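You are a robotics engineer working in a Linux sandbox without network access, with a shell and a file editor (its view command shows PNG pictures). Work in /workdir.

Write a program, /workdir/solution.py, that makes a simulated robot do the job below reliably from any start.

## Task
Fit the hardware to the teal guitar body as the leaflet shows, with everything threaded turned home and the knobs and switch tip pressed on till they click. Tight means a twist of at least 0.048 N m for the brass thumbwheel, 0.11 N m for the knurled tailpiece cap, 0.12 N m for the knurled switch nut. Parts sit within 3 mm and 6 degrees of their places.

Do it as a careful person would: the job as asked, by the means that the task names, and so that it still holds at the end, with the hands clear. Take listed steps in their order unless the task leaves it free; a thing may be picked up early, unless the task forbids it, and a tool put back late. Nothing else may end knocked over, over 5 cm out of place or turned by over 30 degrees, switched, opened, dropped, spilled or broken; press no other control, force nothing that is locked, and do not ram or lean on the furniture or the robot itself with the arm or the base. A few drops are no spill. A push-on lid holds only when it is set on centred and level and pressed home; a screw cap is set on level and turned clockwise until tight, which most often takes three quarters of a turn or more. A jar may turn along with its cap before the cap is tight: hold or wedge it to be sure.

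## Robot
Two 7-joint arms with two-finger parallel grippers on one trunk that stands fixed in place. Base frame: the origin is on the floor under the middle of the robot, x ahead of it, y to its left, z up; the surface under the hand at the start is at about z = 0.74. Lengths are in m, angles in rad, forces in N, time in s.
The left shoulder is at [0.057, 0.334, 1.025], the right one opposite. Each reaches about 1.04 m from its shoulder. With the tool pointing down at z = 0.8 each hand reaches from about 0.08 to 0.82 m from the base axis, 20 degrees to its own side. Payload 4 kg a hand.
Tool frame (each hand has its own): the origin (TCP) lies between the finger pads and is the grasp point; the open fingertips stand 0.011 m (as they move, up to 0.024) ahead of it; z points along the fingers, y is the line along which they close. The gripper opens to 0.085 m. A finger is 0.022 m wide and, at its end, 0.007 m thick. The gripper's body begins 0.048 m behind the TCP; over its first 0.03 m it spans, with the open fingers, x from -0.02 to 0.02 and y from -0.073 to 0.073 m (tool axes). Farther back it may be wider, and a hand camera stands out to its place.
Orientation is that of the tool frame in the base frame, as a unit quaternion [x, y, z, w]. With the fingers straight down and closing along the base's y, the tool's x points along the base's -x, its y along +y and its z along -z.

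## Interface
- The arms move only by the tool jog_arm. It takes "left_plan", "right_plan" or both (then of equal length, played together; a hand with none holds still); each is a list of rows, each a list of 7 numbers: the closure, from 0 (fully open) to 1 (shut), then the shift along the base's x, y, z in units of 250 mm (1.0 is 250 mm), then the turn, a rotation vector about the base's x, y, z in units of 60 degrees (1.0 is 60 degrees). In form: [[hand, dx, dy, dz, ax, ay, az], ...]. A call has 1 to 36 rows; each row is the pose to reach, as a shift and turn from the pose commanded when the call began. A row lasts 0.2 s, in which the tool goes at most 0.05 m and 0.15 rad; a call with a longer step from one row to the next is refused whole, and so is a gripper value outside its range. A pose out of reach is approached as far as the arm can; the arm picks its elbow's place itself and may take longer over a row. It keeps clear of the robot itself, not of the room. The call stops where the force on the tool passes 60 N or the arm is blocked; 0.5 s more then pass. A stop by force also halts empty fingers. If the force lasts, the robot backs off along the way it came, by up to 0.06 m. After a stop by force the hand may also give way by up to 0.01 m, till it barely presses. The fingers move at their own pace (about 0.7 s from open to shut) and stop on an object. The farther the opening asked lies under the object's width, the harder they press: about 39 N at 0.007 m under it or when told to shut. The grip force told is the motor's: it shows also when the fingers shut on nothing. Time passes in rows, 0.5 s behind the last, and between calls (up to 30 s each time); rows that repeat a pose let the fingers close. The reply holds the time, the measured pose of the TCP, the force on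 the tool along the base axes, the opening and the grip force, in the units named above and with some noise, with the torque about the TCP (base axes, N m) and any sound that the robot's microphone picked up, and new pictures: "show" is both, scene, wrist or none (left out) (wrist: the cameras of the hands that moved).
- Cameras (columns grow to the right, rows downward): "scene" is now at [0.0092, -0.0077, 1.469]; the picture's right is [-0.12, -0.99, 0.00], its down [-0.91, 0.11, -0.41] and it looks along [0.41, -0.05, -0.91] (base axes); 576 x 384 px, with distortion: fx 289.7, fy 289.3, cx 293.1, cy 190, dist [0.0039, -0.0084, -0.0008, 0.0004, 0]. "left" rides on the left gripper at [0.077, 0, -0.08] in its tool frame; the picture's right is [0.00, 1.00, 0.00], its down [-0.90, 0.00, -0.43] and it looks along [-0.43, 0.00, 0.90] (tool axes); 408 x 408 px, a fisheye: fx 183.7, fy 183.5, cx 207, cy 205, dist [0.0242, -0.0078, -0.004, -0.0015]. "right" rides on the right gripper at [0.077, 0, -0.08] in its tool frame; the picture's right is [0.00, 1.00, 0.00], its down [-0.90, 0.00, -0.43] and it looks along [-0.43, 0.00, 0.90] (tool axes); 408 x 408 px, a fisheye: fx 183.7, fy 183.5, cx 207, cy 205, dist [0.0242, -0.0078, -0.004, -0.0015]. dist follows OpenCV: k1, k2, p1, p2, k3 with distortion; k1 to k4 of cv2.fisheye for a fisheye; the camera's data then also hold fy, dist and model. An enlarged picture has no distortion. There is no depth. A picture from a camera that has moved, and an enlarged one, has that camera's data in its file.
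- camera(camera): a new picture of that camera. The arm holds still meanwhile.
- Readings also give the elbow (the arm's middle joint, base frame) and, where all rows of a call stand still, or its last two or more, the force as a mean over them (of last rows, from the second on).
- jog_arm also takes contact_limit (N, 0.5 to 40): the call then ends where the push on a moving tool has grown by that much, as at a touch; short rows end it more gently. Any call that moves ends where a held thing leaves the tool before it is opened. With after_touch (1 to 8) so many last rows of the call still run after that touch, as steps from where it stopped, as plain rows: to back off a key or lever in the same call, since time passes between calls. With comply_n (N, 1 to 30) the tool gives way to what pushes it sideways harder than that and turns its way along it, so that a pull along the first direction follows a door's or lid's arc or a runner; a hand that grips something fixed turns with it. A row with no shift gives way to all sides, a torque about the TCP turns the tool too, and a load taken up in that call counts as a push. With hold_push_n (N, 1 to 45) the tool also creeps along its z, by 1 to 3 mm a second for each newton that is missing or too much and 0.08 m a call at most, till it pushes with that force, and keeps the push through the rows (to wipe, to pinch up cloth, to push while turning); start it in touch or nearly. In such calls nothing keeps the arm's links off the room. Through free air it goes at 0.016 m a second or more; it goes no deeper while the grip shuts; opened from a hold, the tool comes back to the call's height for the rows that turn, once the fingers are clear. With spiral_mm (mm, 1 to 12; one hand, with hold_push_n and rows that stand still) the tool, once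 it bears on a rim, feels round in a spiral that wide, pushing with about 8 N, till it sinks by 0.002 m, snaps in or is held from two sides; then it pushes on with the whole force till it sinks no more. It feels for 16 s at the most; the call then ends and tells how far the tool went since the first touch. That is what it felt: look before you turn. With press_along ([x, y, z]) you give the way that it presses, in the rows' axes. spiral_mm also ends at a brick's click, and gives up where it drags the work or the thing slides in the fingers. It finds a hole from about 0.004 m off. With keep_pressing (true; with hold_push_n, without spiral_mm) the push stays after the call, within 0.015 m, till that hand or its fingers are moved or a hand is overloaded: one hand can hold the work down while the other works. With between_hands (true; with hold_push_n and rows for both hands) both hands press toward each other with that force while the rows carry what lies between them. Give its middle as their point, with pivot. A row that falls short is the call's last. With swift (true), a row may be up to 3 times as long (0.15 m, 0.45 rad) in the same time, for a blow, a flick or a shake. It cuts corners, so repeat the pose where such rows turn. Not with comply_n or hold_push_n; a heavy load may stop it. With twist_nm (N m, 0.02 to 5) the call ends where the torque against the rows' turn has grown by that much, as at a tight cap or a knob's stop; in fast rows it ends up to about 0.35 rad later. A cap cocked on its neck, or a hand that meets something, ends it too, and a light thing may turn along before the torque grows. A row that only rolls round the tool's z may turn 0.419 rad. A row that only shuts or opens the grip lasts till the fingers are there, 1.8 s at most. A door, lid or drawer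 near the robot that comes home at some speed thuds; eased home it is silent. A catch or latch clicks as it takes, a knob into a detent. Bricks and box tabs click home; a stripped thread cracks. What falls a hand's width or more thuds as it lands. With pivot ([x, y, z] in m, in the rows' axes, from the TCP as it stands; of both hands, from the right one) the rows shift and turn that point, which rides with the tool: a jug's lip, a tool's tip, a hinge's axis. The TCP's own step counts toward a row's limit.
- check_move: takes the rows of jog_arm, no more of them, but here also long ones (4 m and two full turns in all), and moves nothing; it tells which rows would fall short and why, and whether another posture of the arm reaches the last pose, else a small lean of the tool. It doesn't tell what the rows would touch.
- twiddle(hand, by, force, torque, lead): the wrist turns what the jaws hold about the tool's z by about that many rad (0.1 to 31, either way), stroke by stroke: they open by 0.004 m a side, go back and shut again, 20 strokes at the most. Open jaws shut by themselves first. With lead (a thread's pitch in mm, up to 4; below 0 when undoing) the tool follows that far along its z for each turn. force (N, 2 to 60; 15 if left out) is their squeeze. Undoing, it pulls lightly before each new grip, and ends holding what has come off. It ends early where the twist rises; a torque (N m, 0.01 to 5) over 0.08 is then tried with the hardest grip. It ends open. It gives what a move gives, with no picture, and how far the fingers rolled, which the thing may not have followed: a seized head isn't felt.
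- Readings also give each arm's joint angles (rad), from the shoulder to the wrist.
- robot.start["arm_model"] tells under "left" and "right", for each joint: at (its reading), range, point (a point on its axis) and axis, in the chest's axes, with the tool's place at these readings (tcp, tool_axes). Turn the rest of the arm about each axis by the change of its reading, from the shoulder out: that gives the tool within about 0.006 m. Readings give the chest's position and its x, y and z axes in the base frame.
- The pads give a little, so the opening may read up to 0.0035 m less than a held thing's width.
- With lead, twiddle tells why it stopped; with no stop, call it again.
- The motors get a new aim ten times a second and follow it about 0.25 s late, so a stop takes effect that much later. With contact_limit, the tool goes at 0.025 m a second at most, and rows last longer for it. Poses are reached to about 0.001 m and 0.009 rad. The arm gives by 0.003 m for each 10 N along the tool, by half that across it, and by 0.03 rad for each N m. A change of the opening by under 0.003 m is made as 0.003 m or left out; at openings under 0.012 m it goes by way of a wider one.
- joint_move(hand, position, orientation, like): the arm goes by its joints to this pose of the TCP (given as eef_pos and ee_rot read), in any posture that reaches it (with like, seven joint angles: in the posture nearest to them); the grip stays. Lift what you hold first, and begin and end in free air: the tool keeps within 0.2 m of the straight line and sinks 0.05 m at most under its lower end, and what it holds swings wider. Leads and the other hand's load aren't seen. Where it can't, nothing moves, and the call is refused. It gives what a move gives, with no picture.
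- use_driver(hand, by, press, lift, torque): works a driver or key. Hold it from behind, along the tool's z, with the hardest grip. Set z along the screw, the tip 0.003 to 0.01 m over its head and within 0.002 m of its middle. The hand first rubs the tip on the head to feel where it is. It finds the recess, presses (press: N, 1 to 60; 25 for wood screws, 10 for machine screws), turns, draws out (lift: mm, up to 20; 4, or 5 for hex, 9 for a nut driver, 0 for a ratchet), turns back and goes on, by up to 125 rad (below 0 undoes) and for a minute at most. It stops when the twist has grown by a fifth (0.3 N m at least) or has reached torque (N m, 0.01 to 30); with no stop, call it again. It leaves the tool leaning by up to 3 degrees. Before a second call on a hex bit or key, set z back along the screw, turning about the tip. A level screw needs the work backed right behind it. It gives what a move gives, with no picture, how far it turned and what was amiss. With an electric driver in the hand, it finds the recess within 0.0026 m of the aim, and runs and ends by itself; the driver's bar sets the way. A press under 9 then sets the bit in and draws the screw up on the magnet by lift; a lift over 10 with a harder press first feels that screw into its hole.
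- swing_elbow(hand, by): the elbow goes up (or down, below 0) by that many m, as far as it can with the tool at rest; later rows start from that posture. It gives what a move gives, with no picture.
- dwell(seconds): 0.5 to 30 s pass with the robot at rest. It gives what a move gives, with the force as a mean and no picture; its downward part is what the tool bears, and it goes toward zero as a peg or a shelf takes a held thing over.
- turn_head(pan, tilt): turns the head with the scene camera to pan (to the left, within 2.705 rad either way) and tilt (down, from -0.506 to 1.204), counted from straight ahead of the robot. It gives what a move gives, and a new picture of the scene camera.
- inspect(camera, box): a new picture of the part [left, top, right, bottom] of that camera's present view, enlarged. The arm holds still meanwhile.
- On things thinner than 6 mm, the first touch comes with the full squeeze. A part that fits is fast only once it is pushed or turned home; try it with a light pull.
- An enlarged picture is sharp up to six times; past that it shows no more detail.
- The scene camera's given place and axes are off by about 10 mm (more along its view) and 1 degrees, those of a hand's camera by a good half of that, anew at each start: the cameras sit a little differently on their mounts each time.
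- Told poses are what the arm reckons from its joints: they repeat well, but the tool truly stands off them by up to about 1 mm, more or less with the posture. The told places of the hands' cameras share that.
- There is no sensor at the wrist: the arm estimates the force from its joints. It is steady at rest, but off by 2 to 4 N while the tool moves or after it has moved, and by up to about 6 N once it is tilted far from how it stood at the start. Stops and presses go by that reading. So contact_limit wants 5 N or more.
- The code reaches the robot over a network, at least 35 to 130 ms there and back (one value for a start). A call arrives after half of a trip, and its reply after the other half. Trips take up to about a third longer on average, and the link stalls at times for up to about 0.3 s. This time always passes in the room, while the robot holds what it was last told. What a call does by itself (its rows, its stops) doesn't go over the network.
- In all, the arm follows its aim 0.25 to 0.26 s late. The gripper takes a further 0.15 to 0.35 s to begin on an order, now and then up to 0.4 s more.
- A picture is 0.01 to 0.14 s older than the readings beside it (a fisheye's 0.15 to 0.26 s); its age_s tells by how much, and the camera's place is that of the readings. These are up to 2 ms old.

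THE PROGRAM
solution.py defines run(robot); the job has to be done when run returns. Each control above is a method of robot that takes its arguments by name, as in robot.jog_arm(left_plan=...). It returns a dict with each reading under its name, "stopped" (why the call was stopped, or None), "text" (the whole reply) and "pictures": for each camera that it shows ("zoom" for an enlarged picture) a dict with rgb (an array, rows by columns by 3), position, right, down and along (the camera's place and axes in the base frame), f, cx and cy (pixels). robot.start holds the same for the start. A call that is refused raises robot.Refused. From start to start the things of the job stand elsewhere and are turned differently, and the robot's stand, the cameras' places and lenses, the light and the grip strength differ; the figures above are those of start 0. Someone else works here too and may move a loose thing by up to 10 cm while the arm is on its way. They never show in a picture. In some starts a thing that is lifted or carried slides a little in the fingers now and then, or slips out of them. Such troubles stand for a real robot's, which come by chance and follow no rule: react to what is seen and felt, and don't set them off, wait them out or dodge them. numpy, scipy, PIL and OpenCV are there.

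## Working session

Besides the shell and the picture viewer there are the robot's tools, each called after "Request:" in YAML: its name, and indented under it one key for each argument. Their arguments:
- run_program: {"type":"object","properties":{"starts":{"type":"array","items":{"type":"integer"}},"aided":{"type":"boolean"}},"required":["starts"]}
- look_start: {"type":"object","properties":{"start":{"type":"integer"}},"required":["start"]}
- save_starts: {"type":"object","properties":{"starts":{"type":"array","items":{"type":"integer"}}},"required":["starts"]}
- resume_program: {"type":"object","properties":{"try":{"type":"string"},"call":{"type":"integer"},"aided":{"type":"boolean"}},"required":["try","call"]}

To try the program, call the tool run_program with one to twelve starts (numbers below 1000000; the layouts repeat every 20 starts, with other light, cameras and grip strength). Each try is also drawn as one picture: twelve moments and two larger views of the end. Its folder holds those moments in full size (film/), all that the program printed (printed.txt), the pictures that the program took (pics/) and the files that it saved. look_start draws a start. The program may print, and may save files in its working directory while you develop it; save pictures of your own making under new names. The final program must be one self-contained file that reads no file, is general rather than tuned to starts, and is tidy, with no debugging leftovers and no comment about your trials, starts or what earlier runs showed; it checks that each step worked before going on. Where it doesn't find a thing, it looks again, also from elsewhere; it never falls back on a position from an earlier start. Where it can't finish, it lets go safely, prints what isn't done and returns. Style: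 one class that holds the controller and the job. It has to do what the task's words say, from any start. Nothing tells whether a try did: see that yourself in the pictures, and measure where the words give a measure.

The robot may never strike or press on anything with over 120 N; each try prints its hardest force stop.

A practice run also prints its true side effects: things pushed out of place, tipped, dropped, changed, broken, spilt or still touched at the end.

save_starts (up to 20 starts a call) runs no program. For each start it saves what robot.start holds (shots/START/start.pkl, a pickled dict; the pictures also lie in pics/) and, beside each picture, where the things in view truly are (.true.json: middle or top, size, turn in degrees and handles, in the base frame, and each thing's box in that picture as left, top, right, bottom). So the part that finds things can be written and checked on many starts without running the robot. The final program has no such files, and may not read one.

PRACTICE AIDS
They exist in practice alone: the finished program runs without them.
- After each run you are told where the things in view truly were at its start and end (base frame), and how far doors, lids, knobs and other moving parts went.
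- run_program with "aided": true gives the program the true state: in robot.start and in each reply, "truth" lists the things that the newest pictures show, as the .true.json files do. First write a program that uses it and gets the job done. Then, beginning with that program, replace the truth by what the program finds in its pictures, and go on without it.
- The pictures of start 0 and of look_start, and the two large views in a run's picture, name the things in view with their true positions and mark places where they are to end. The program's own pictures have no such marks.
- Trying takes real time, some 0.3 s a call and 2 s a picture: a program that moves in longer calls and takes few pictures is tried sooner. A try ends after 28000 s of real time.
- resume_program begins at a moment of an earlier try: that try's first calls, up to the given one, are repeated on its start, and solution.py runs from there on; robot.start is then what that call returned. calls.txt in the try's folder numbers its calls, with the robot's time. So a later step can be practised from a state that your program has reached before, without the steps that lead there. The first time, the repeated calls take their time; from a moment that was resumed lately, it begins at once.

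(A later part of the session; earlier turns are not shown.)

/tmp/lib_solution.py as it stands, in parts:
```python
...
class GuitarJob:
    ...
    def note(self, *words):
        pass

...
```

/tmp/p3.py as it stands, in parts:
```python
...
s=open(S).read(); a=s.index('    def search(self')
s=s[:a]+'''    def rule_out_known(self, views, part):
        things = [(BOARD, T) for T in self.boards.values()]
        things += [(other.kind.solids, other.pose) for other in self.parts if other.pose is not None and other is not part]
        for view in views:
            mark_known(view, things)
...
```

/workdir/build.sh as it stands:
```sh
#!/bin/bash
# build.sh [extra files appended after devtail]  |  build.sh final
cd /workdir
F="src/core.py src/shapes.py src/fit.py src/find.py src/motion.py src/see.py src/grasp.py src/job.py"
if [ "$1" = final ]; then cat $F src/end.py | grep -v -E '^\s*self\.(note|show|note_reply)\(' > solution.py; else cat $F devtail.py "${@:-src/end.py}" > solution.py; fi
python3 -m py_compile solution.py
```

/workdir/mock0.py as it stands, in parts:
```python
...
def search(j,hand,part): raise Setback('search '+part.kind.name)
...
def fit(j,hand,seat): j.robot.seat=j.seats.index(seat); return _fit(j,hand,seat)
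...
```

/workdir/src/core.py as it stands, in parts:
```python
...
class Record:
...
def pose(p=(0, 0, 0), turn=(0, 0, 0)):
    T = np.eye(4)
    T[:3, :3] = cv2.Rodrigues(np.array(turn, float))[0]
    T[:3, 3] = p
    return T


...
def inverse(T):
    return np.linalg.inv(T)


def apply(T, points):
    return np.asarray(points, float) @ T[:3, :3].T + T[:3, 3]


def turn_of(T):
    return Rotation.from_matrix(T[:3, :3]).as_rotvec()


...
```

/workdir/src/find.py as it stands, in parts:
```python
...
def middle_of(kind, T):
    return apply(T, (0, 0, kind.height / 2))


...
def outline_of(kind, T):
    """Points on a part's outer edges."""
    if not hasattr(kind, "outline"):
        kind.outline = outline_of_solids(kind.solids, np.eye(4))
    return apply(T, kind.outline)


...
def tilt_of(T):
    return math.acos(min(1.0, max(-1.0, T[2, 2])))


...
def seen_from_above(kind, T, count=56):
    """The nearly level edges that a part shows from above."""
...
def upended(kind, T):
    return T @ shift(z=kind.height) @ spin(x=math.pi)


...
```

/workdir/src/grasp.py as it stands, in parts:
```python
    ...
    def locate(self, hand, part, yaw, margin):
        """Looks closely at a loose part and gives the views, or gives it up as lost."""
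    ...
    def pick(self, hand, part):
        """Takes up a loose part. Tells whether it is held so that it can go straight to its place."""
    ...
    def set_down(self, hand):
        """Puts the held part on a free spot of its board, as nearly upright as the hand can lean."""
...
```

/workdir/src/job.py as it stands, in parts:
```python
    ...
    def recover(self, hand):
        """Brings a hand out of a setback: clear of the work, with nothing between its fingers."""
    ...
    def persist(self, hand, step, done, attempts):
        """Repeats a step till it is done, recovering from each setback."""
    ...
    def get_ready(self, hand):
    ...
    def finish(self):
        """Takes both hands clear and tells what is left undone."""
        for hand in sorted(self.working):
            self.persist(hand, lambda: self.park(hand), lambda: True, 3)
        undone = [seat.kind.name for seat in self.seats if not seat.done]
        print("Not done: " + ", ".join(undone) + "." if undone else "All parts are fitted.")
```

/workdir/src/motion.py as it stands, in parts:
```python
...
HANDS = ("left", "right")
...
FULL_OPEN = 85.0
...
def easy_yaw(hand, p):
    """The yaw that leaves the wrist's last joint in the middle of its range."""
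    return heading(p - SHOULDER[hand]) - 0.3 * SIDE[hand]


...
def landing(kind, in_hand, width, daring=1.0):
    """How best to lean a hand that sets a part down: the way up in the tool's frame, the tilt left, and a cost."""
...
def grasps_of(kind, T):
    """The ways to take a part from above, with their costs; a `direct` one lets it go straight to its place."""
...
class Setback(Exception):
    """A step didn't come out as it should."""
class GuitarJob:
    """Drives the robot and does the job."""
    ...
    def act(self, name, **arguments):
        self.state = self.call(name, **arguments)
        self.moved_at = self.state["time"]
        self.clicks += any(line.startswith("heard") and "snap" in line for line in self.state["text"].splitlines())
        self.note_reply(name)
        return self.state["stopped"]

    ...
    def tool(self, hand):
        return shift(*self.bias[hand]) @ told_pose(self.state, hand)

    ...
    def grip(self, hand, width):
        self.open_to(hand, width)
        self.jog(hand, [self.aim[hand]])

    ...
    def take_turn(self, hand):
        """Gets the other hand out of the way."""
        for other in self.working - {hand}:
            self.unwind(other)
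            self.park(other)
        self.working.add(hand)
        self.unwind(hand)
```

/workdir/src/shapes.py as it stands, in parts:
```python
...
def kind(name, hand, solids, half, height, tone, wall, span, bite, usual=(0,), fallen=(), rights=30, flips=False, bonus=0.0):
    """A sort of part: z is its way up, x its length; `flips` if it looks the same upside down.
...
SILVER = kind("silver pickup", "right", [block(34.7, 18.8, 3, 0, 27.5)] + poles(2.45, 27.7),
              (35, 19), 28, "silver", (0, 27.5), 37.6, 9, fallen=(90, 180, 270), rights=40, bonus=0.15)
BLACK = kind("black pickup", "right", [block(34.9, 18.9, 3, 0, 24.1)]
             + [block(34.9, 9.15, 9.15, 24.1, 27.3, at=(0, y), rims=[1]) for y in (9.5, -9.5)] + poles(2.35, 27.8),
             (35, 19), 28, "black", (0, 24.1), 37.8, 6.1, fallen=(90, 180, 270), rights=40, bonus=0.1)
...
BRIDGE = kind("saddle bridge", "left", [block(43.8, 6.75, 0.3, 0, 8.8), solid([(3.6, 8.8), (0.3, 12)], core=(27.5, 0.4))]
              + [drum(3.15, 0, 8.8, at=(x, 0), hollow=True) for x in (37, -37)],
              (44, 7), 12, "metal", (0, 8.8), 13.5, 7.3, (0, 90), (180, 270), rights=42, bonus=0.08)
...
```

```bash
cd /workdir && cat > stress2.py <<'EOF'
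SALT = 2
ARMED = Record(drops=[], row=None)
_carry, _jog, _insert2, _line = GuitarJob.carry, GuitarJob.jog, GuitarJob.insert, GuitarJob.line_up
def mirrored(kind):
    f = {k: v for k, v in vars(kind).items() if k != 'outline'}
    f['solids'] = [Record(**{**vars(s), 'r': s.r[::-1], 'z': kind.height - s.z[::-1], 'rims': [len(s.z) - 1 - k for k in s.rims]}) for s in kind.solids]
    f['wall'] = (kind.height - kind.wall[1], kind.height - kind.wall[0])
    return Record(**f)
def invert(j, hand):
    part = j.held[hand]; real = part.kind; part.kind = mirrored(real); part.in_hand = upended(real, part.in_hand); n = [0]
    j.note('INJECT invert', real.name)
    def step():
        n[0] += 1
        if j.held[hand] is None:
            if part.pose is None: j.search(hand, part)
            j.pick(hand, part)
        j.set_down(hand); j.take_turn(hand); j.locate(hand, part, easy_yaw(hand, part.pose[:3, 3]), 14)
    ok = j.persist(hand, step, lambda: part.pose is not None and tilt_of(part.pose) < 0.5, 6)
    j.note('RESULT inverted', real.name, ok, n[0])
    part.kind, part.misses, part.searches, part.tried = real, 0, 0, []
    for k in ('pose', 'last_pose', 'in_hand'):
        if getattr(part, k) is not None: setattr(part, k, upended(real, getattr(part, k)))
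    raise Setback('injected inversion')
def _drop(j, hand, poses, k):
    part = j.held[hand]; ARMED.drops.pop(0)
    j.note('INJECT', part.kind.name, 'row', k, 'of', len(poses), 'at', apply(inverse(j.body), middle_of(part.kind, poses[min(k + 1, len(poses) - 1)] @ part.in_hand)))
    poses = (list(poses) + [poses[-1]] * 3)[:min(k + 4, 36)]
    start = j.aim[hand]; wide = 1 - (part.span + 3) / FULL_OPEN
    rows = [[j.closure[hand] if i < k else wide, *((T[:3, 3] - start[:3, 3]) / 250), *(turn_of(T @ inverse(start)) * 3 / math.pi)] for i, T in enumerate(poses)]
    j.act('jog_arm', **{hand + '_plan': rows}); j.closure[hand] = wide; j.aim[hand] = j.tool(hand)
    j.grip(hand, part.span + 4)
    raise Setback('injected drop')
def line_up(j, hand, seat, views):
    if ARMED.drops[:1] == ['invert']:
        ARMED.drops.pop(0); invert(j, hand)
    ARMED.row = bool(ARMED.drops)
    try: return _line(j, hand, seat, views)
    finally: ARMED.row = False
def jog(j, hand, poses, closures=None, **o):
    if ARMED.row and ARMED.drops and len(poses) > 5:
        n = min(len(poses) - 1, 32)
        _drop(j, hand, poses, int(RNG.integers(n // 2 if ARMED.drops[0] == 'late' else 0, n)))
    return _jog(j, hand, poses, closures, **o)
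GuitarJob.line_up, GuitarJob.jog = line_up, jog
def run(robot):
    global RNG
    RNG = np.random.default_rng(int(abs(sum(robot.start['left_eef_pos']) + sum(robot.start['right_eef_pos'])) * 1e5) + SALT)
    j = GuitarJob(robot)
    for hand in HANDS:
        if not j.persist(hand, lambda: j.get_ready(hand), lambda: True, 3): return
    k = int(RNG.integers(2)); report = []
    plan = {2 + k: ['invert'], 3 - k: ['any'], 9: ['invert'], 13: ['late', 'any'], 19: ['any']}
    for i in RNG.choice([0, 1, 4, 5, 6, 7, 8, 12, 14, 15], 2, replace=False): plan[int(i)] = ['any']
    import builtins; builtins_print = builtins.print
    globals()['print'] = lambda *a, **k: builtins_print(*a, **k) if 'file' in k else None
    for i, seat in enumerate(j.seats):
        if i in (10, 11, 16, 17, 18): continue
        hand = seat.kind.hand; ARMED.drops = list(plan.get(i, []))
        j.note("=====", seat.kind.name, i); t = j.state['time']; n = [0]
        def step(): n[0] += 1; j.fit(hand, seat)
        ok = j.persist(hand, step, lambda: seat.done, 14)
        j.note('RESULT', i, seat.kind.name, plan.get(i, 'plain'), ok, 'attempts', n[0], 'secs', j.state['time'] - t)
        if not ok:
            report.append(i); j.persist(hand, lambda: j.recover(hand), lambda: True, 2)
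            if time.time() - T0 > 4800: break
        if time.time() - T0 > 5700: break
    j.finish(); builtins_print('failed seats', report, 'reached', i)
EOF
./build.sh; (timeout 100 python3 mock0.py 5 2>&1 | head -3); cp -r src old/src_034; ./build.sh stress2.py; cat > /tmp/t6.py <<'EOF'
exec(open('/workdir/offl.py').read())
exec(open('/workdir/stress2.py').read())
for k in (BRIDGE,BLACK,SILVER):
    m=mirrored(k)
    T=upended(k,np.eye(4))
    a=outline_of(k,np.eye(4)); b=outline_of(m,T)
    print(k.name,a.min(0),a.max(0),b.min(0),b.max(0),len(grasps_of(m,T)),len(seen_from_above(m,T)[0]))
    for kk in (k,m):
        g=sorted(grasps_of(kk,upended(k,np.eye(4))),key=lambda g:g.cost)
        for x in g[:1]+[x for x in g if x.widths[1]!=g[0].widths[1]][:1]:
            l=landing(kk,inverse(x.tool)@upended(k,np.eye(4)),x.widths[1]); print('   ',x.widths,round(x.cost,1),l.up,round(l.tilt),round(l.fall,1))
EOF
python3 /tmp/t6.py
```

```text
/workdir/solution.py:488: RuntimeWarning: divide by zero encountered in divide
  usable &= length > 0.03 * view.lens.fx / np.linalg.norm(seen, axis=1)
saddle bridge [-43.8   -6.75   0.  ] [43.8   6.75 12.  ] [-43.8   -6.75   0.  ] [43.8   6.75 12.  ] 1512 56
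    (23.5, 13.5) 37.9 [ 0.01  0.74 -0.67] 132 4.9
    (23.5, 13.5) 37.9 [ 0.01  0.74 -0.67] 132 4.9
black pickup [-34.9 -18.9   0. ] [34.9 18.9 27.8] [-34.9 -18.9  -0. ] [34.9 18.9 27.8] 2984 56
    (47.8, 37.8) 29.9 [ 0.01  0.81 -0.58] 126 0.0
    (79.6, 69.6) 30.2 [ 0.9   0.   -0.44] 92 0.0
    (47.8, 37.8) 29.9 [ 0.01  0.81 -0.58] 126 0.0
    (79.6, 69.6) 30.2 [ 0.9   0.   -0.44] 92 0.0
silver pickup [-34.7 -18.8   0. ] [34.7 18.8 27.7] [-34.7 -18.8  -0. ] [34.7 18.8 27.7] 2984 56
    (47.6, 37.6) 29.9 [ 0.01  0.81 -0.58] 126 0.0
    (79.6, 69.6) 30.2 [ 0.9   0.   -0.44] 92 0.0
    (47.6, 37.6) 29.9 [ 0.01  0.81 -0.58] 126 0.0
    (79.6, 69.6) 30.2 [ 0.9   0.   -0.44] 92 0.0
```

Request:
run_program:
  starts: [32,33,34,35,36,37,38,39,40,41,42,43]

```text
start 32: the program ran to its end; ended at 2252 s after 1231 calls; force stops 0; side effects: none; picture: runs/034_start32/film.png
truly, at the start (base frame, m): teal guitar body middle [0.583, 0.037, 0.774], turned -92.0 degrees; grey foam pad middle [0.545, -0.267, 0.754], turned 23.0 degrees; silver neck pickup middle [0.64, -0.258, 0.762], turned 0.0 degrees; cream pickup ring middle [0.79, -0.271, 0.75], turned -73.0 degrees; grey foam pad middle [0.521, -0.356, 0.754], turned 72.0 degrees; black bridge pickup middle [0.603, -0.456, 0.754], turned -68.0 degrees; cream pickup ring middle [0.78, -0.373, 0.751], turned 142.0 degrees; saddle bridge middle [0.655, 0.41, 0.754], turned 0.0 degrees; tailpiece bar middle [0.735, 0.455, 0.755], turned 153.0 degrees; round jack plate middle [0.846, 0.329, 0.753], turned -176.0 degrees; cream switch washer middle [0.485, -0.24, 0.756], turned -180.0 degrees; brass thumbwheel middle [0.58, 0.455, 0.757], turned -180.0 degrees; knurled tailpiece cap middle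 [0.606, 0.355, 0.755], turned -112.0 degrees; brass thumbwheel middle [0.58, 0.405, 0.757], turned -180.0 degrees; knurled tailpiece cap middle [0.615, 0.288, 0.755], turned 66.0 degrees; black volume knob middle [0.5, 0.458, 0.756], turned 180.0 degrees
truly, at the end (base frame, m): teal guitar body middle [0.585, 0.025, 0.774], turned -91.0 degrees; silver neck pickup middle [0.584, -0.031, 0.784], turned 89.0 degrees; cream pickup ring middle [0.587, 0.055, 0.788], turned -91.0 degrees; black bridge pickup middle [0.586, 0.055, 0.784], turned -91.0 degrees; cream pickup ring middle [0.583, -0.031, 0.788], turned 89.0 degrees; saddle bridge middle [0.587, 0.107, 0.798], turned 89.0 degrees; tailpiece bar middle [0.588, 0.155, 0.794], turned 89.0 degrees; cream switch washer middle [0.491, -0.033, 0.785], turned 48.0 degrees; brass thumbwheel middle [0.624, 0.106, 0.79], turned 151.0 degrees; knurled tailpiece cap middle [0.606, 0.355, 0.755], turned -112.0 degrees; brass thumbwheel middle [0.55, 0.108, 0.79], turned 20.0 degrees; knurled tailpiece cap middle [0.615, 0.288, 0.755], turned 66.0 degrees; black volume knob middle [0.5, 0.458, 0.756], turned -180.0 degrees; black volume knob middle [0.5, 0.354, 0.756], turned -180.0 degrees; orange tone knob middle [0.512, 0.393, 0.756], turned -124.0 degrees; orange tone knob middle [0.474, 0.161, 0.795], turned -22.0 degrees
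failed seats [] reached 19

start 33: the program ran to its end; ended at 2857 s after 1713 calls; force stops 0; side effects: none; picture: runs/034_start33/film.png
truly, at the start (base frame, m): teal guitar body middle [0.57, 0.077, 0.774], turned -89.0 degrees; grey foam pad middle [0.505, -0.208, 0.754], turned 0.0 degrees; silver neck pickup middle [0.59, -0.208, 0.762], turned 0.0 degrees; cream pickup ring middle [0.739, -0.244, 0.75], turned -17.0 degrees; grey foam pad middle [0.496, -0.324, 0.754], turned 144.0 degrees; black bridge pickup middle [0.533, -0.41, 0.754], turned -120.0 degrees; cream pickup ring middle [0.731, -0.351, 0.75], turned -119.0 degrees; saddle bridge middle [0.622, 0.529, 0.754], turned -32.0 degrees; tailpiece bar middle [0.675, 0.46, 0.755], turned 0.0 degrees; round jack plate middle [0.667, 0.358, 0.761], turned -37.0 degrees; cream switch washer middle [0.435, -0.19, 0.756], turned 180.0 degrees; brass thumbwheel middle [0.53, 0.505, 0.757], turned -180.0 degrees; knurled tailpiece cap middle [0.588, 0.335, 0.755], turned 16.0 degrees; brass thumbwheel middle [0.53, 0.455, 0.757], turned 180.0 degrees; knurled tailpiece cap middle [0.498, 0.362, 0.755], turned 47.0 degrees; black volume knob middle [0.572, 0.451, 0.756], turned -178.0 degrees
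truly, at the end (base frame, m): teal guitar body middle [0.574, 0.077, 0.774], turned -89.0 degrees; grey foam pad middle [0.574, 0.107, 0.764], turned -87.0 degrees; silver neck pickup middle [0.576, 0.022, 0.784], turned -88.0 degrees; cream pickup ring middle [0.577, 0.022, 0.788], turned -88.0 degrees; grey foam pad middle [0.576, 0.021, 0.764], turned 92.0 degrees; black bridge pickup middle [0.574, 0.107, 0.784], turned -88.0 degrees; cream pickup ring middle [0.573, 0.108, 0.788], turned -88.0 degrees; saddle bridge middle [0.572, 0.159, 0.798], turned -89.0 degrees; tailpiece bar middle [0.571, 0.207, 0.794], turned 91.0 degrees; round jack plate middle [0.499, 0.249, 0.777], turned 39.0 degrees; cream switch washer middle [0.615, -0.425, 0.754], turned 90.0 degrees; brass thumbwheel middle [0.609, 0.16, 0.79], turned 151.0 degrees; knurled tailpiece cap middle [0.587, 0.347, 0.755], turned 0.0 degrees; brass thumbwheel middle [0.535, 0.158, 0.79], turned 135.0 degrees; knurled tailpiece cap middle [0.498, 0.362, 0.755], turned 47.0 degrees; black volume knob middle [0.572, 0.451, 0.756], turned -178.0 degrees
failed seats [13] reached 13

start 34: the program ran to its end; ended at 1716 s after 1021 calls; force stops 0; side effects: none; picture: runs/034_start34/film.png
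truly, at the start (base frame, m): teal guitar body middle [0.461, -0.008, 0.774], turned -90.0 degrees; grey foam pad middle [0.422, -0.288, 0.754], turned 142.0 degrees; silver neck pickup middle [0.49, -0.308, 0.762], turned 0.0 degrees; cream pickup ring middle [0.57, -0.295, 0.752], turned 33.0 degrees; grey foam pad middle [0.607, -0.469, 0.752], turned 169.0 degrees; black bridge pickup middle [0.448, -0.507, 0.754], turned -43.0 degrees; cream pickup ring middle [0.627, -0.39, 0.751], turned -91.0 degrees; saddle bridge middle [0.461, 0.409, 0.754], turned 178.0 degrees; tailpiece bar middle [0.629, 0.331, 0.754], turned -113.0 degrees; round jack plate middle [0.656, 0.25, 0.753], turned -41.0 degrees; cream switch washer middle [0.335, -0.29, 0.756], turned 180.0 degrees; brass thumbwheel middle [0.43, 0.405, 0.757], turned 180.0 degrees; knurled tailpiece cap middle [0.369, 0.277, 0.755], turned 79.0 degrees; brass thumbwheel middle [0.43, 0.355, 0.757], turned 180.0 degrees; knurled tailpiece cap middle [0.4, 0.252, 0.755], turned 5.0 degrees; black volume knob middle [0.526, 0.417, 0.756], turned 63.0 degrees
truly, at the end (base frame, m): teal guitar body middle [0.461, -0.008, 0.774], turned -90.0 degrees; grey foam pad middle [0.462, 0.022, 0.764], turned 95.0 degrees; silver neck pickup middle [0.462, -0.064, 0.784], turned -90.0 degrees; cream pickup ring middle [0.57, -0.295, 0.752], turned 33.0 degrees; grey foam pad middle [0.462, -0.064, 0.764], turned 90.0 degrees; black bridge pickup middle [0.461, 0.022, 0.784], turned -90.0 degrees; cream pickup ring middle [0.627, -0.39, 0.751], turned -91.0 degrees; saddle bridge middle [0.461, 0.409, 0.754], turned 178.0 degrees; tailpiece bar middle [0.629, 0.331, 0.754], turned -113.0 degrees; round jack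 plate middle [0.656, 0.25, 0.753], turned -41.0 degrees; cream switch washer middle [0.335, -0.29, 0.756], turned 180.0 degrees; brass thumbwheel middle [0.43, 0.405, 0.757], turned 180.0 degrees; knurled tailpiece cap middle [0.369, 0.277, 0.755], turned 79.0 degrees; brass thumbwheel middle [0.43, 0.355, 0.757], turned 180.0 degrees; knurled tailpiece cap middle [0.4, 0.252, 0.755], turned 5.0 degrees; black volume knob middle [0.526, 0.417, 0.756], turned 63.0 degrees
failed seats [] reached 3

start 35: the program ran to its end; ended at 2157 s after 1179 calls; force stops 0; side effects: none; picture: runs/034_start35/film.png
truly, at the start (base frame, m): teal guitar body middle [0.451, 0.091, 0.774], turned -91.0 degrees; grey foam pad middle [0.437, -0.164, 0.754], turned 88.0 degrees; silver neck pickup middle [0.478, -0.221, 0.762], turned 82.0 degrees; cream pickup ring middle [0.578, -0.205, 0.752], turned 0.0 degrees; grey foam pad middle [0.405, -0.312, 0.754], turned 0.0 degrees; black bridge pickup middle [0.491, -0.289, 0.762], turned -105.0 degrees; cream pickup ring middle [0.605, -0.326, 0.752], turned 45.0 degrees; saddle bridge middle [0.53, 0.434, 0.754], turned -164.0 degrees; tailpiece bar middle [0.61, 0.515, 0.755], turned 149.0 degrees; round jack plate middle [0.677, 0.386, 0.753], turned -178.0 degrees; cream switch washer middle [0.335, -0.19, 0.756], turned 180.0 degrees; brass thumbwheel middle [0.43, 0.505, 0.757], turned 180.0 degrees; knurled tailpiece cap middle [0.385, 0.391, 0.755], turned -85.0 degrees; brass thumbwheel middle [0.43, 0.455, 0.757], turned 180.0 degrees; knurled tailpiece cap middle [0.512, 0.356, 0.755], turned -71.0 degrees; black volume knob middle [0.479, 0.537, 0.754], turned 20.0 degrees
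truly, at the end (base frame, m): teal guitar body middle [0.451, 0.094, 0.774], turned -92.0 degrees; grey foam pad middle [0.45, 0.038, 0.764], turned 89.0 degrees; silver neck pickup middle [0.45, 0.039, 0.784], turned 88.0 degrees; cream pickup ring middle [0.451, 0.125, 0.788], turned -92.0 degrees; grey foam pad middle [0.452, 0.124, 0.764], turned -92.0 degrees; black bridge pickup middle [0.452, 0.125, 0.784], turned -92.0 degrees; cream pickup ring middle [0.45, 0.039, 0.788], turned 89.0 degrees; saddle bridge middle [0.454, 0.176, 0.798], turned -92.0 degrees; tailpiece bar middle [0.454, 0.224, 0.794], turned -91.0 degrees; round jack plate middle [0.384, 0.27, 0.777], turned -109.0 degrees; cream switch washer middle [0.353, -0.044, 0.785], turned -175.0 degrees; brass thumbwheel middle [0.416, 0.177, 0.79], turned 180.0 degrees; knurled tailpiece cap middle [0.385, 0.391, 0.755], turned -85.0 degrees; brass thumbwheel middle [0.49, 0.175, 0.79], turned 149.0 degrees; knurled tailpiece cap middle [0.512, 0.356, 0.755], turned -71.0 degrees; black volume knob middle [0.479, 0.537, 0.754], turned 20.0 degrees
failed seats [13] reached 13

start 36: the program ran to its end; ended at 2886 s after 1515 calls; force stops 0; side effects: none; picture: runs/034_start36/film.png
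truly, at the start (base frame, m): teal guitar body middle [0.565, 0.135, 0.774], turned -90.0 degrees; grey foam pad middle [0.519, -0.147, 0.754], turned 47.0 degrees; silver neck pickup middle [0.59, -0.158, 0.762], turned 0.0 degrees; cream pickup ring middle [0.678, -0.155, 0.752], turned 0.0 degrees; grey foam pad middle [0.426, -0.276, 0.754], turned -85.0 degrees; black bridge pickup middle [0.58, -0.297, 0.762], turned -2.0 degrees; cream pickup ring middle [0.712, -0.275, 0.752], turned -91.0 degrees; saddle bridge middle [0.628, 0.491, 0.754], turned 175.0 degrees; tailpiece bar middle [0.714, 0.529, 0.755], turned 88.0 degrees; round jack plate middle [0.64, 0.415, 0.761], turned 180.0 degrees; cream switch washer middle [0.435, -0.14, 0.756], turned 180.0 degrees; brass thumbwheel middle [0.53, 0.555, 0.757], turned 180.0 degrees; brass thumbwheel middle [0.53, 0.505, 0.757], turned 180.0 degrees; knurled tailpiece cap middle [0.497, 0.439, 0.755], turned -58.0 degrees; black volume knob middle [0.47, 0.575, 0.756], turned 100.0 degrees; black volume knob middle [0.491, 0.513, 0.756], turned 151.0 degrees
truly, at the end (base frame, m): teal guitar body middle [0.565, 0.136, 0.774], turned -90.0 degrees; grey foam pad middle [0.565, 0.08, 0.764], turned 90.0 degrees; silver neck pickup middle [0.565, 0.081, 0.784], turned -91.0 degrees; cream pickup ring middle [0.566, 0.081, 0.788], turned -90.0 degrees; grey foam pad middle [0.566, 0.167, 0.764], turned -90.0 degrees; black bridge pickup middle [0.565, 0.166, 0.784], turned -90.0 degrees; cream pickup ring middle [0.566, 0.167, 0.788], turned -90.0 degrees; saddle bridge middle [0.566, 0.219, 0.798], turned -90.0 degrees; tailpiece bar middle [0.566, 0.266, 0.794], turned 90.0 degrees; round jack plate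 middle [0.495, 0.311, 0.777], turned 177.0 degrees; cream switch washer middle [0.457, -0.01, 0.785], turned -170.0 degrees; brass thumbwheel middle [0.602, 0.218, 0.79], turned 135.0 degrees; knurled tailpiece cap middle [0.552, 0.372, 0.748], turned -4.0 degrees; brass thumbwheel middle [0.528, 0.219, 0.79], turned 150.0 degrees; knurled tailpiece cap middle [0.497, 0.439, 0.755], turned -58.0 degrees; black volume knob middle [0.47, 0.575, 0.756], turned 100.0 degrees
failed seats [13] reached 19

start 37: the program ran to its end; ended at 2242 s after 1207 calls; force stops 0; side effects: none; picture: runs/034_start37/film.png
truly, at the start (base frame, m): teal guitar body middle [0.515, 0.035, 0.774], turned -90.0 degrees; grey foam pad middle [0.455, -0.258, 0.754], turned 0.0 degrees; silver neck pickup middle [0.54, -0.258, 0.762], turned 0.0 degrees; cream pickup ring middle [0.628, -0.255, 0.752], turned 0.0 degrees; grey foam pad middle [0.402, -0.391, 0.754], turned -20.0 degrees; black bridge pickup middle [0.49, -0.459, 0.754], turned -92.0 degrees; cream pickup ring middle [0.654, -0.41, 0.751], turned 61.0 degrees; saddle bridge middle [0.536, 0.399, 0.754], turned 24.0 degrees; tailpiece bar middle [0.662, 0.408, 0.755], turned -87.0 degrees; round jack plate middle [0.598, 0.291, 0.761], turned 129.0 degrees; cream switch washer middle [0.385, -0.24, 0.756], turned -180.0 degrees; brass thumbwheel middle [0.48, 0.455, 0.757], turned 180.0 degrees; knurled tailpiece cap middle [0.476, 0.308, 0.755], turned 45.0 degrees; brass thumbwheel middle [0.48, 0.405, 0.757], turned -180.0 degrees; knurled tailpiece cap middle [0.551, 0.321, 0.755], turned -95.0 degrees; black volume knob middle [0.534, 0.468, 0.756], turned -7.0 degrees
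truly, at the end (base frame, m): teal guitar body middle [0.515, 0.037, 0.774], turned -91.0 degrees; grey foam pad middle [0.514, -0.02, 0.764], turned -91.0 degrees; silver neck pickup middle [0.514, -0.02, 0.784], turned -90.0 degrees; cream pickup ring middle [0.515, 0.067, 0.788], turned -91.0 degrees; grey foam pad middle [0.516, 0.066, 0.764], turned -90.0 degrees; black bridge pickup middle [0.515, 0.067, 0.784], turned 89.0 degrees; cream pickup ring middle [0.515, -0.02, 0.788], turned 90.0 degrees; saddle bridge middle [0.516, 0.118, 0.798], turned 90.0 degrees; tailpiece bar middle [0.516, 0.167, 0.794], turned -91.0 degrees; round jack plate middle [0.444, 0.211, 0.777], turned 116.0 degrees; cream switch washer middle [0.399, -0.114, 0.785], turned 171.0 degrees; brass thumbwheel middle [0.552, 0.118, 0.79], turned 134.0 degrees; knurled tailpiece cap middle [0.476, 0.308, 0.755], turned 45.0 degrees; brass thumbwheel middle [0.478, 0.119, 0.79], turned 152.0 degrees; knurled tailpiece cap middle [0.551, 0.321, 0.755], turned -95.0 degrees; black volume knob middle [0.534, 0.468, 0.756], turned -7.0 degrees
failed seats [13] reached 19

start 38: the program ran to its end; ended at 2737 s after 1521 calls; force stops 0; side effects: none; picture: runs/034_start38/film.png
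truly, at the start (base frame, m): teal guitar body middle [0.441, -0.014, 0.774], turned -88.0 degrees; grey foam pad middle [0.413, -0.324, 0.754], turned 122.0 degrees; silver neck pickup middle [0.49, -0.308, 0.762], turned 0.0 degrees; cream pickup ring middle [0.578, -0.305, 0.752], turned 0.0 degrees; grey foam pad middle [0.392, -0.443, 0.754], turned -64.0 degrees; black bridge pickup middle [0.502, -0.43, 0.762], turned 8.0 degrees; cream pickup ring middle [0.605, -0.468, 0.75], turned 149.0 degrees; saddle bridge middle [0.505, 0.36, 0.754], turned 0.0 degrees; tailpiece bar middle [0.643, 0.402, 0.75], turned -2.0 degrees; round jack plate middle [0.713, 0.26, 0.753], turned 54.0 degrees; cream switch washer middle [0.335, -0.29, 0.756], turned 180.0 degrees; brass thumbwheel middle [0.43, 0.405, 0.757], turned 180.0 degrees; knurled tailpiece cap middle [0.464, 0.311, 0.755], turned -151.0 degrees; brass thumbwheel middle [0.43, 0.355, 0.757], turned 180.0 degrees; knurled tailpiece cap middle [0.383, 0.274, 0.755], turned 80.0 degrees; black volume knob middle [0.367, 0.364, 0.756], turned -85.0 degrees
truly, at the end (base frame, m): teal guitar body middle [0.44, -0.013, 0.774], turned -88.0 degrees; grey foam pad middle [0.441, 0.017, 0.764], turned 92.0 degrees; silver neck pickup middle [0.442, -0.069, 0.784], turned -88.0 degrees; cream pickup ring middle [0.44, 0.018, 0.788], turned -88.0 degrees; grey foam pad middle [0.443, -0.068, 0.764], turned -88.0 degrees; black bridge pickup middle [0.44, 0.018, 0.784], turned 92.0 degrees; cream pickup ring middle [0.442, -0.068, 0.788], turned 92.0 degrees; saddle bridge middle [0.437, 0.069, 0.798], turned -88.0 degrees; tailpiece bar middle [0.436, 0.117, 0.794], turned -88.0 degrees; round jack plate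 middle [0.363, 0.158, 0.777], turned 12.0 degrees; cream switch washer middle [0.388, -0.127, 0.785], turned -155.0 degrees; brass thumbwheel middle [0.475, 0.07, 0.79], turned 96.0 degrees; knurled tailpiece cap middle [0.464, 0.311, 0.755], turned -151.0 degrees; brass thumbwheel middle [0.401, 0.068, 0.79], turned 137.0 degrees; knurled tailpiece cap middle [0.383, 0.274, 0.755], turned 80.0 degrees; black volume knob middle [0.367, 0.364, 0.756], turned -85.0 degrees
failed seats [13] reached 19

start 39: the program ran to its end; ended at 2226 s after 1242 calls; force stops 0; side effects: none; picture: runs/034_start39/film.png
truly, at the start (base frame, m): teal guitar body middle [0.452, 0.036, 0.774], turned -91.0 degrees; grey foam pad middle [0.438, -0.273, 0.754], turned -174.0 degrees; silver neck pickup middle [0.49, -0.258, 0.762], turned 0.0 degrees; cream pickup ring middle [0.604, -0.269, 0.752], turned 75.0 degrees; grey foam pad middle [0.382, -0.344, 0.754], turned 177.0 degrees; black bridge pickup middle [0.496, -0.394, 0.762], turned -147.0 degrees; cream pickup ring middle [0.597, -0.395, 0.752], turned 29.0 degrees; saddle bridge middle [0.515, 0.419, 0.754], turned 128.0 degrees; tailpiece bar middle [0.575, 0.41, 0.755], turned 0.0 degrees; round jack plate middle [0.673, 0.318, 0.753], turned 72.0 degrees; cream switch washer middle [0.335, -0.24, 0.756], turned 180.0 degrees; brass thumbwheel middle [0.43, 0.455, 0.757], turned 180.0 degrees; knurled tailpiece cap middle [0.51, 0.293, 0.755], turned 42.0 degrees; brass thumbwheel middle [0.43, 0.405, 0.757], turned 180.0 degrees; knurled tailpiece cap middle [0.396, 0.371, 0.755], turned 87.0 degrees; black volume knob middle [0.322, 0.433, 0.756], turned 164.0 degrees
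truly, at the end (base frame, m): teal guitar body middle [0.454, 0.038, 0.774], turned -92.0 degrees; grey foam pad middle [0.455, 0.068, 0.764], turned -92.0 degrees; silver neck pickup middle [0.466, -0.321, 0.762], turned 121.0 degrees; cream pickup ring middle [0.456, 0.068, 0.788], turned 89.0 degrees; grey foam pad middle [0.453, -0.018, 0.764], turned 87.0 degrees; black bridge pickup middle [0.455, 0.068, 0.784], turned -91.0 degrees; cream pickup ring middle [0.452, -0.017, 0.788], turned 88.0 degrees; saddle bridge middle [0.457, 0.12, 0.798], turned -92.0 degrees; tailpiece bar middle [0.457, 0.168, 0.794], turned 89.0 degrees; round jack plate middle [0.388, 0.214, 0.777], turned 54.0 degrees; cream switch washer middle [0.354, -0.09, 0.785], turned -144.0 degrees; brass thumbwheel middle [0.493, 0.119, 0.79], turned 134.0 degrees; knurled tailpiece cap middle [0.51, 0.293, 0.755], turned 42.0 degrees; brass thumbwheel middle [0.419, 0.121, 0.79], turned 169.0 degrees; knurled tailpiece cap middle [0.396, 0.371, 0.755], turned 87.0 degrees; black volume knob middle [0.322, 0.433, 0.756], turned 164.0 degrees
failed seats [3, 13] reached 13

start 40: the program ran to its end; ended at 2053 s after 1081 calls; force stops 0; side effects: none; picture: runs/034_start40/film.png
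truly, at the start (base frame, m): teal guitar body middle [0.465, -0.015, 0.774], turned -90.0 degrees; grey foam pad middle [0.405, -0.308, 0.754], turned 0.0 degrees; silver neck pickup middle [0.486, -0.323, 0.762], turned 0.0 degrees; cream pickup ring middle [0.61, -0.304, 0.752], turned 163.0 degrees; grey foam pad middle [0.386, -0.475, 0.751], turned 126.0 degrees; black bridge pickup middle [0.483, -0.492, 0.754], turned 99.0 degrees; cream pickup ring middle [0.589, -0.452, 0.752], turned -140.0 degrees; saddle bridge middle [0.505, 0.36, 0.754], turned 0.0 degrees; tailpiece bar middle [0.607, 0.379, 0.755], turned 92.0 degrees; round jack plate middle [0.599, 0.271, 0.761], turned 66.0 degrees; cream switch washer middle [0.335, -0.29, 0.756], turned 180.0 degrees; brass thumbwheel middle [0.43, 0.405, 0.757], turned 180.0 degrees; knurled tailpiece cap middle [0.488, 0.234, 0.755], turned -131.0 degrees; brass thumbwheel middle [0.43, 0.355, 0.757], turned 180.0 degrees; knurled tailpiece cap middle [0.474, 0.301, 0.755], turned -26.0 degrees; black volume knob middle [0.556, 0.439, 0.753], turned -9.0 degrees
truly, at the end (base frame, m): teal guitar body middle [0.465, -0.014, 0.774], turned -90.0 degrees; grey foam pad middle [0.466, 0.017, 0.764], turned -90.0 degrees; silver neck pickup middle [0.465, -0.07, 0.784], turned 90.0 degrees; cream pickup ring middle [0.465, 0.016, 0.788], turned 89.0 degrees; grey foam pad middle [0.465, -0.069, 0.764], turned -90.0 degrees; black bridge pickup middle [0.465, 0.016, 0.784], turned 89.0 degrees; cream pickup ring middle [0.465, -0.07, 0.788], turned -90.0 degrees; saddle bridge middle [0.466, 0.068, 0.798], turned 90.0 degrees; tailpiece bar middle [0.465, 0.116, 0.794], turned 90.0 degrees; round jack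 plate middle [0.394, 0.16, 0.777], turned 53.0 degrees; cream switch washer middle [0.373, -0.073, 0.785], turned 102.0 degrees; brass thumbwheel middle [0.503, 0.068, 0.79], turned 123.0 degrees; knurled tailpiece cap middle [0.488, 0.234, 0.755], turned -131.0 degrees; brass thumbwheel middle [0.429, 0.068, 0.79], turned 135.0 degrees; knurled tailpiece cap middle [0.474, 0.301, 0.755], turned -26.0 degrees; black volume knob middle [0.556, 0.439, 0.753], turned -9.0 degrees
failed seats [] reached 19

start 41: the program ran to its end; ended at 2306 s after 1311 calls; force stops 0; side effects: none; picture: runs/034_start41/film.png
truly, at the start (base frame, m): teal guitar body middle [0.465, 0.142, 0.774], turned -89.0 degrees; grey foam pad middle [0.405, -0.158, 0.754], turned 0.0 degrees; silver neck pickup middle [0.49, -0.158, 0.762], turned 0.0 degrees; cream pickup ring middle [0.578, -0.155, 0.752], turned 0.0 degrees; grey foam pad middle [0.343, -0.309, 0.754], turned 110.0 degrees; black bridge pickup middle [0.49, -0.262, 0.762], turned 0.0 degrees; cream pickup ring middle [0.577, -0.279, 0.752], turned 35.0 degrees; saddle bridge middle [0.505, 0.51, 0.754], turned 0.0 degrees; tailpiece bar middle [0.607, 0.487, 0.755], turned 177.0 degrees; round jack plate middle [0.683, 0.432, 0.753], turned 134.0 degrees; cream switch washer middle [0.335, -0.14, 0.756], turned 180.0 degrees; brass thumbwheel middle [0.43, 0.555, 0.757], turned 180.0 degrees; knurled tailpiece cap middle [0.405, 0.447, 0.755], turned -144.0 degrees; brass thumbwheel middle [0.43, 0.505, 0.757], turned 180.0 degrees; knurled tailpiece cap middle [0.48, 0.438, 0.755], turned 177.0 degrees; black volume knob middle [0.396, 0.577, 0.756], turned -2.0 degrees
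truly, at the end (base frame, m): teal guitar body middle [0.466, 0.143, 0.774], turned -88.0 degrees; grey foam pad middle [0.468, 0.086, 0.764], turned -89.0 degrees; silver neck pickup middle [0.469, 0.087, 0.784], turned -89.0 degrees; cream pickup ring middle [0.467, 0.173, 0.788], turned -89.0 degrees; grey foam pad middle [0.464, 0.173, 0.764], turned -87.0 degrees; black bridge pickup middle [0.466, 0.173, 0.784], turned -88.0 degrees; cream pickup ring middle [0.469, 0.087, 0.788], turned 91.0 degrees; saddle bridge middle [0.464, 0.225, 0.798], turned 92.0 degrees; tailpiece bar middle [0.463, 0.273, 0.794], turned 91.0 degrees; round jack plate middle [0.391, 0.315, 0.777], turned 134.0 degrees; cream switch washer middle [0.414, 0.03, 0.785], turned 41.0 degrees; brass thumbwheel middle [0.501, 0.226, 0.79], turned 139.0 degrees; knurled tailpiece cap middle [0.405, 0.447, 0.755], turned -144.0 degrees; brass thumbwheel middle [0.427, 0.224, 0.79], turned 154.0 degrees; knurled tailpiece cap middle [0.48, 0.438, 0.755], turned 177.0 degrees; black volume knob middle [0.396, 0.577, 0.756], turned -2.0 degrees
failed seats [13] reached 13

start 42: the program ran to its end; ended at 2138 s after 1175 calls; force stops 0; side effects: none; picture: runs/034_start42/film.png
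truly, at the start (base frame, m): teal guitar body middle [0.515, -0.015, 0.774], turned -90.0 degrees; grey foam pad middle [0.456, -0.309, 0.754], turned 2.0 degrees; silver neck pickup middle [0.541, -0.271, 0.762], turned 87.0 degrees; cream pickup ring middle [0.659, -0.312, 0.752], turned 170.0 degrees; grey foam pad middle [0.427, -0.407, 0.754], turned 166.0 degrees; black bridge pickup middle [0.58, -0.502, 0.754], turned 13.0 degrees; cream pickup ring middle [0.682, -0.459, 0.75], turned -87.0 degrees; saddle bridge middle [0.551, 0.359, 0.754], turned -3.0 degrees; tailpiece bar middle [0.637, 0.409, 0.755], turned -30.0 degrees; round jack plate middle [0.617, 0.254, 0.761], turned 65.0 degrees; cream switch washer middle [0.386, -0.294, 0.756], turned -178.0 degrees; brass thumbwheel middle [0.479, 0.408, 0.757], turned 177.0 degrees; knurled tailpiece cap middle [0.499, 0.306, 0.755], turned 132.0 degrees; brass thumbwheel middle [0.476, 0.358, 0.757], turned 177.0 degrees; knurled tailpiece cap middle [0.494, 0.225, 0.748], turned 176.0 degrees; black volume knob middle [0.428, 0.428, 0.756], turned -43.0 degrees
truly, at the end (base frame, m): teal guitar body middle [0.515, -0.015, 0.774], turned -90.0 degrees; silver neck pickup middle [0.516, -0.072, 0.784], turned -90.0 degrees; cream pickup ring middle [0.516, 0.014, 0.788], turned 89.0 degrees; black bridge pickup middle [0.516, 0.015, 0.784], turned 90.0 degrees; cream pickup ring middle [0.516, -0.071, 0.788], turned -90.0 degrees; saddle bridge middle [0.551, 0.359, 0.754], turned -3.0 degrees; tailpiece bar middle [0.637, 0.409, 0.755], turned -30.0 degrees; round jack plate middle [0.617, 0.254, 0.761], turned 65.0 degrees; cream switch washer middle [0.386, -0.294, 0.756], turned -178.0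 degrees; brass thumbwheel middle [0.533, 0.223, 0.747], turned -175.0 degrees; knurled tailpiece cap middle [0.499, 0.306, 0.755], turned 132.0 degrees; brass thumbwheel middle [0.476, 0.358, 0.757], turned 177.0 degrees; knurled tailpiece cap middle [0.494, 0.225, 0.748], turned 176.0 degrees; black volume knob middle [0.428, 0.428, 0.756], turned -43.0 degrees; black volume knob middle [0.386, 0.355, 0.756], turned -157.0 degrees; orange tone knob middle [0.515, 0.385, 0.756], turned 179.0 degrees
failed seats [6, 7] reached 7

start 43: the program ran to its end; ended at 2409 s after 1394 calls; force stops 0; side effects: none; picture: runs/034_start43/film.png
truly, at the start (base frame, m): teal guitar body middle [0.504, 0.088, 0.774], turned -90.0 degrees; grey foam pad middle [0.455, -0.208, 0.754], turned 0.0 degrees; silver neck pickup middle [0.515, -0.191, 0.762], turned 166.0 degrees; cream pickup ring middle [0.608, -0.227, 0.752], turned -5.0 degrees; grey foam pad middle [0.422, -0.352, 0.754], turned -70.0 degrees; black bridge pickup middle [0.54, -0.411, 0.754], turned 178.0 degrees; cream pickup ring middle [0.649, -0.367, 0.749], turned 104.0 degrees; saddle bridge middle [0.564, 0.487, 0.754], turned -170.0 degrees; tailpiece bar middle [0.653, 0.422, 0.755], turned 154.0 degrees; round jack plate middle [0.59, 0.365, 0.761], turned 180.0 degrees; cream switch washer middle [0.385, -0.19, 0.756], turned 180.0 degrees; brass thumbwheel middle [0.48, 0.505, 0.757], turned 180.0 degrees; knurled tailpiece cap middle [0.455, 0.392, 0.755], turned -14.0 degrees; brass thumbwheel middle [0.48, 0.455, 0.757], turned 180.0 degrees; knurled tailpiece cap middle [0.54, 0.375, 0.755], turned 166.0 degrees; black volume knob middle [0.409, 0.538, 0.753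], turned 38.0 degrees
truly, at the end (base frame, m): teal guitar body middle [0.505, 0.089, 0.774], turned -89.0 degrees; grey foam pad middle [0.506, 0.033, 0.764], turned 91.0 degrees; silver neck pickup middle [0.507, 0.033, 0.784], turned 91.0 degrees; cream pickup ring middle [0.505, 0.118, 0.788], turned -90.0 degrees; grey foam pad middle [0.505, 0.119, 0.764], turned -90.0 degrees; black bridge pickup middle [0.505, 0.118, 0.784], turned 91.0 degrees; cream pickup ring middle [0.507, 0.033, 0.788], turned 91.0 degrees; saddle bridge middle [0.504, 0.171, 0.798], turned -89.0 degrees; tailpiece bar middle [0.504, 0.219, 0.794], turned 91.0 degrees; round jack plate middle [0.431, 0.262, 0.777], turned 165.0 degrees; cream switch washer middle [0.414, 0.028, 0.785], turned -64.0 degrees; brass thumbwheel middle [0.467, 0.17, 0.79], turned 138.0 degrees; knurled tailpiece cap middle [0.455, 0.392, 0.755], turned -14.0 degrees; brass thumbwheel middle [0.541, 0.171, 0.79], turned 152.0 degrees; knurled tailpiece cap middle [0.54, 0.375, 0.755], turned 166.0 degrees; black volume knob middle [0.409, 0.538, 0.753], turned 38.0 degrees
failed seats [] reached 19
```

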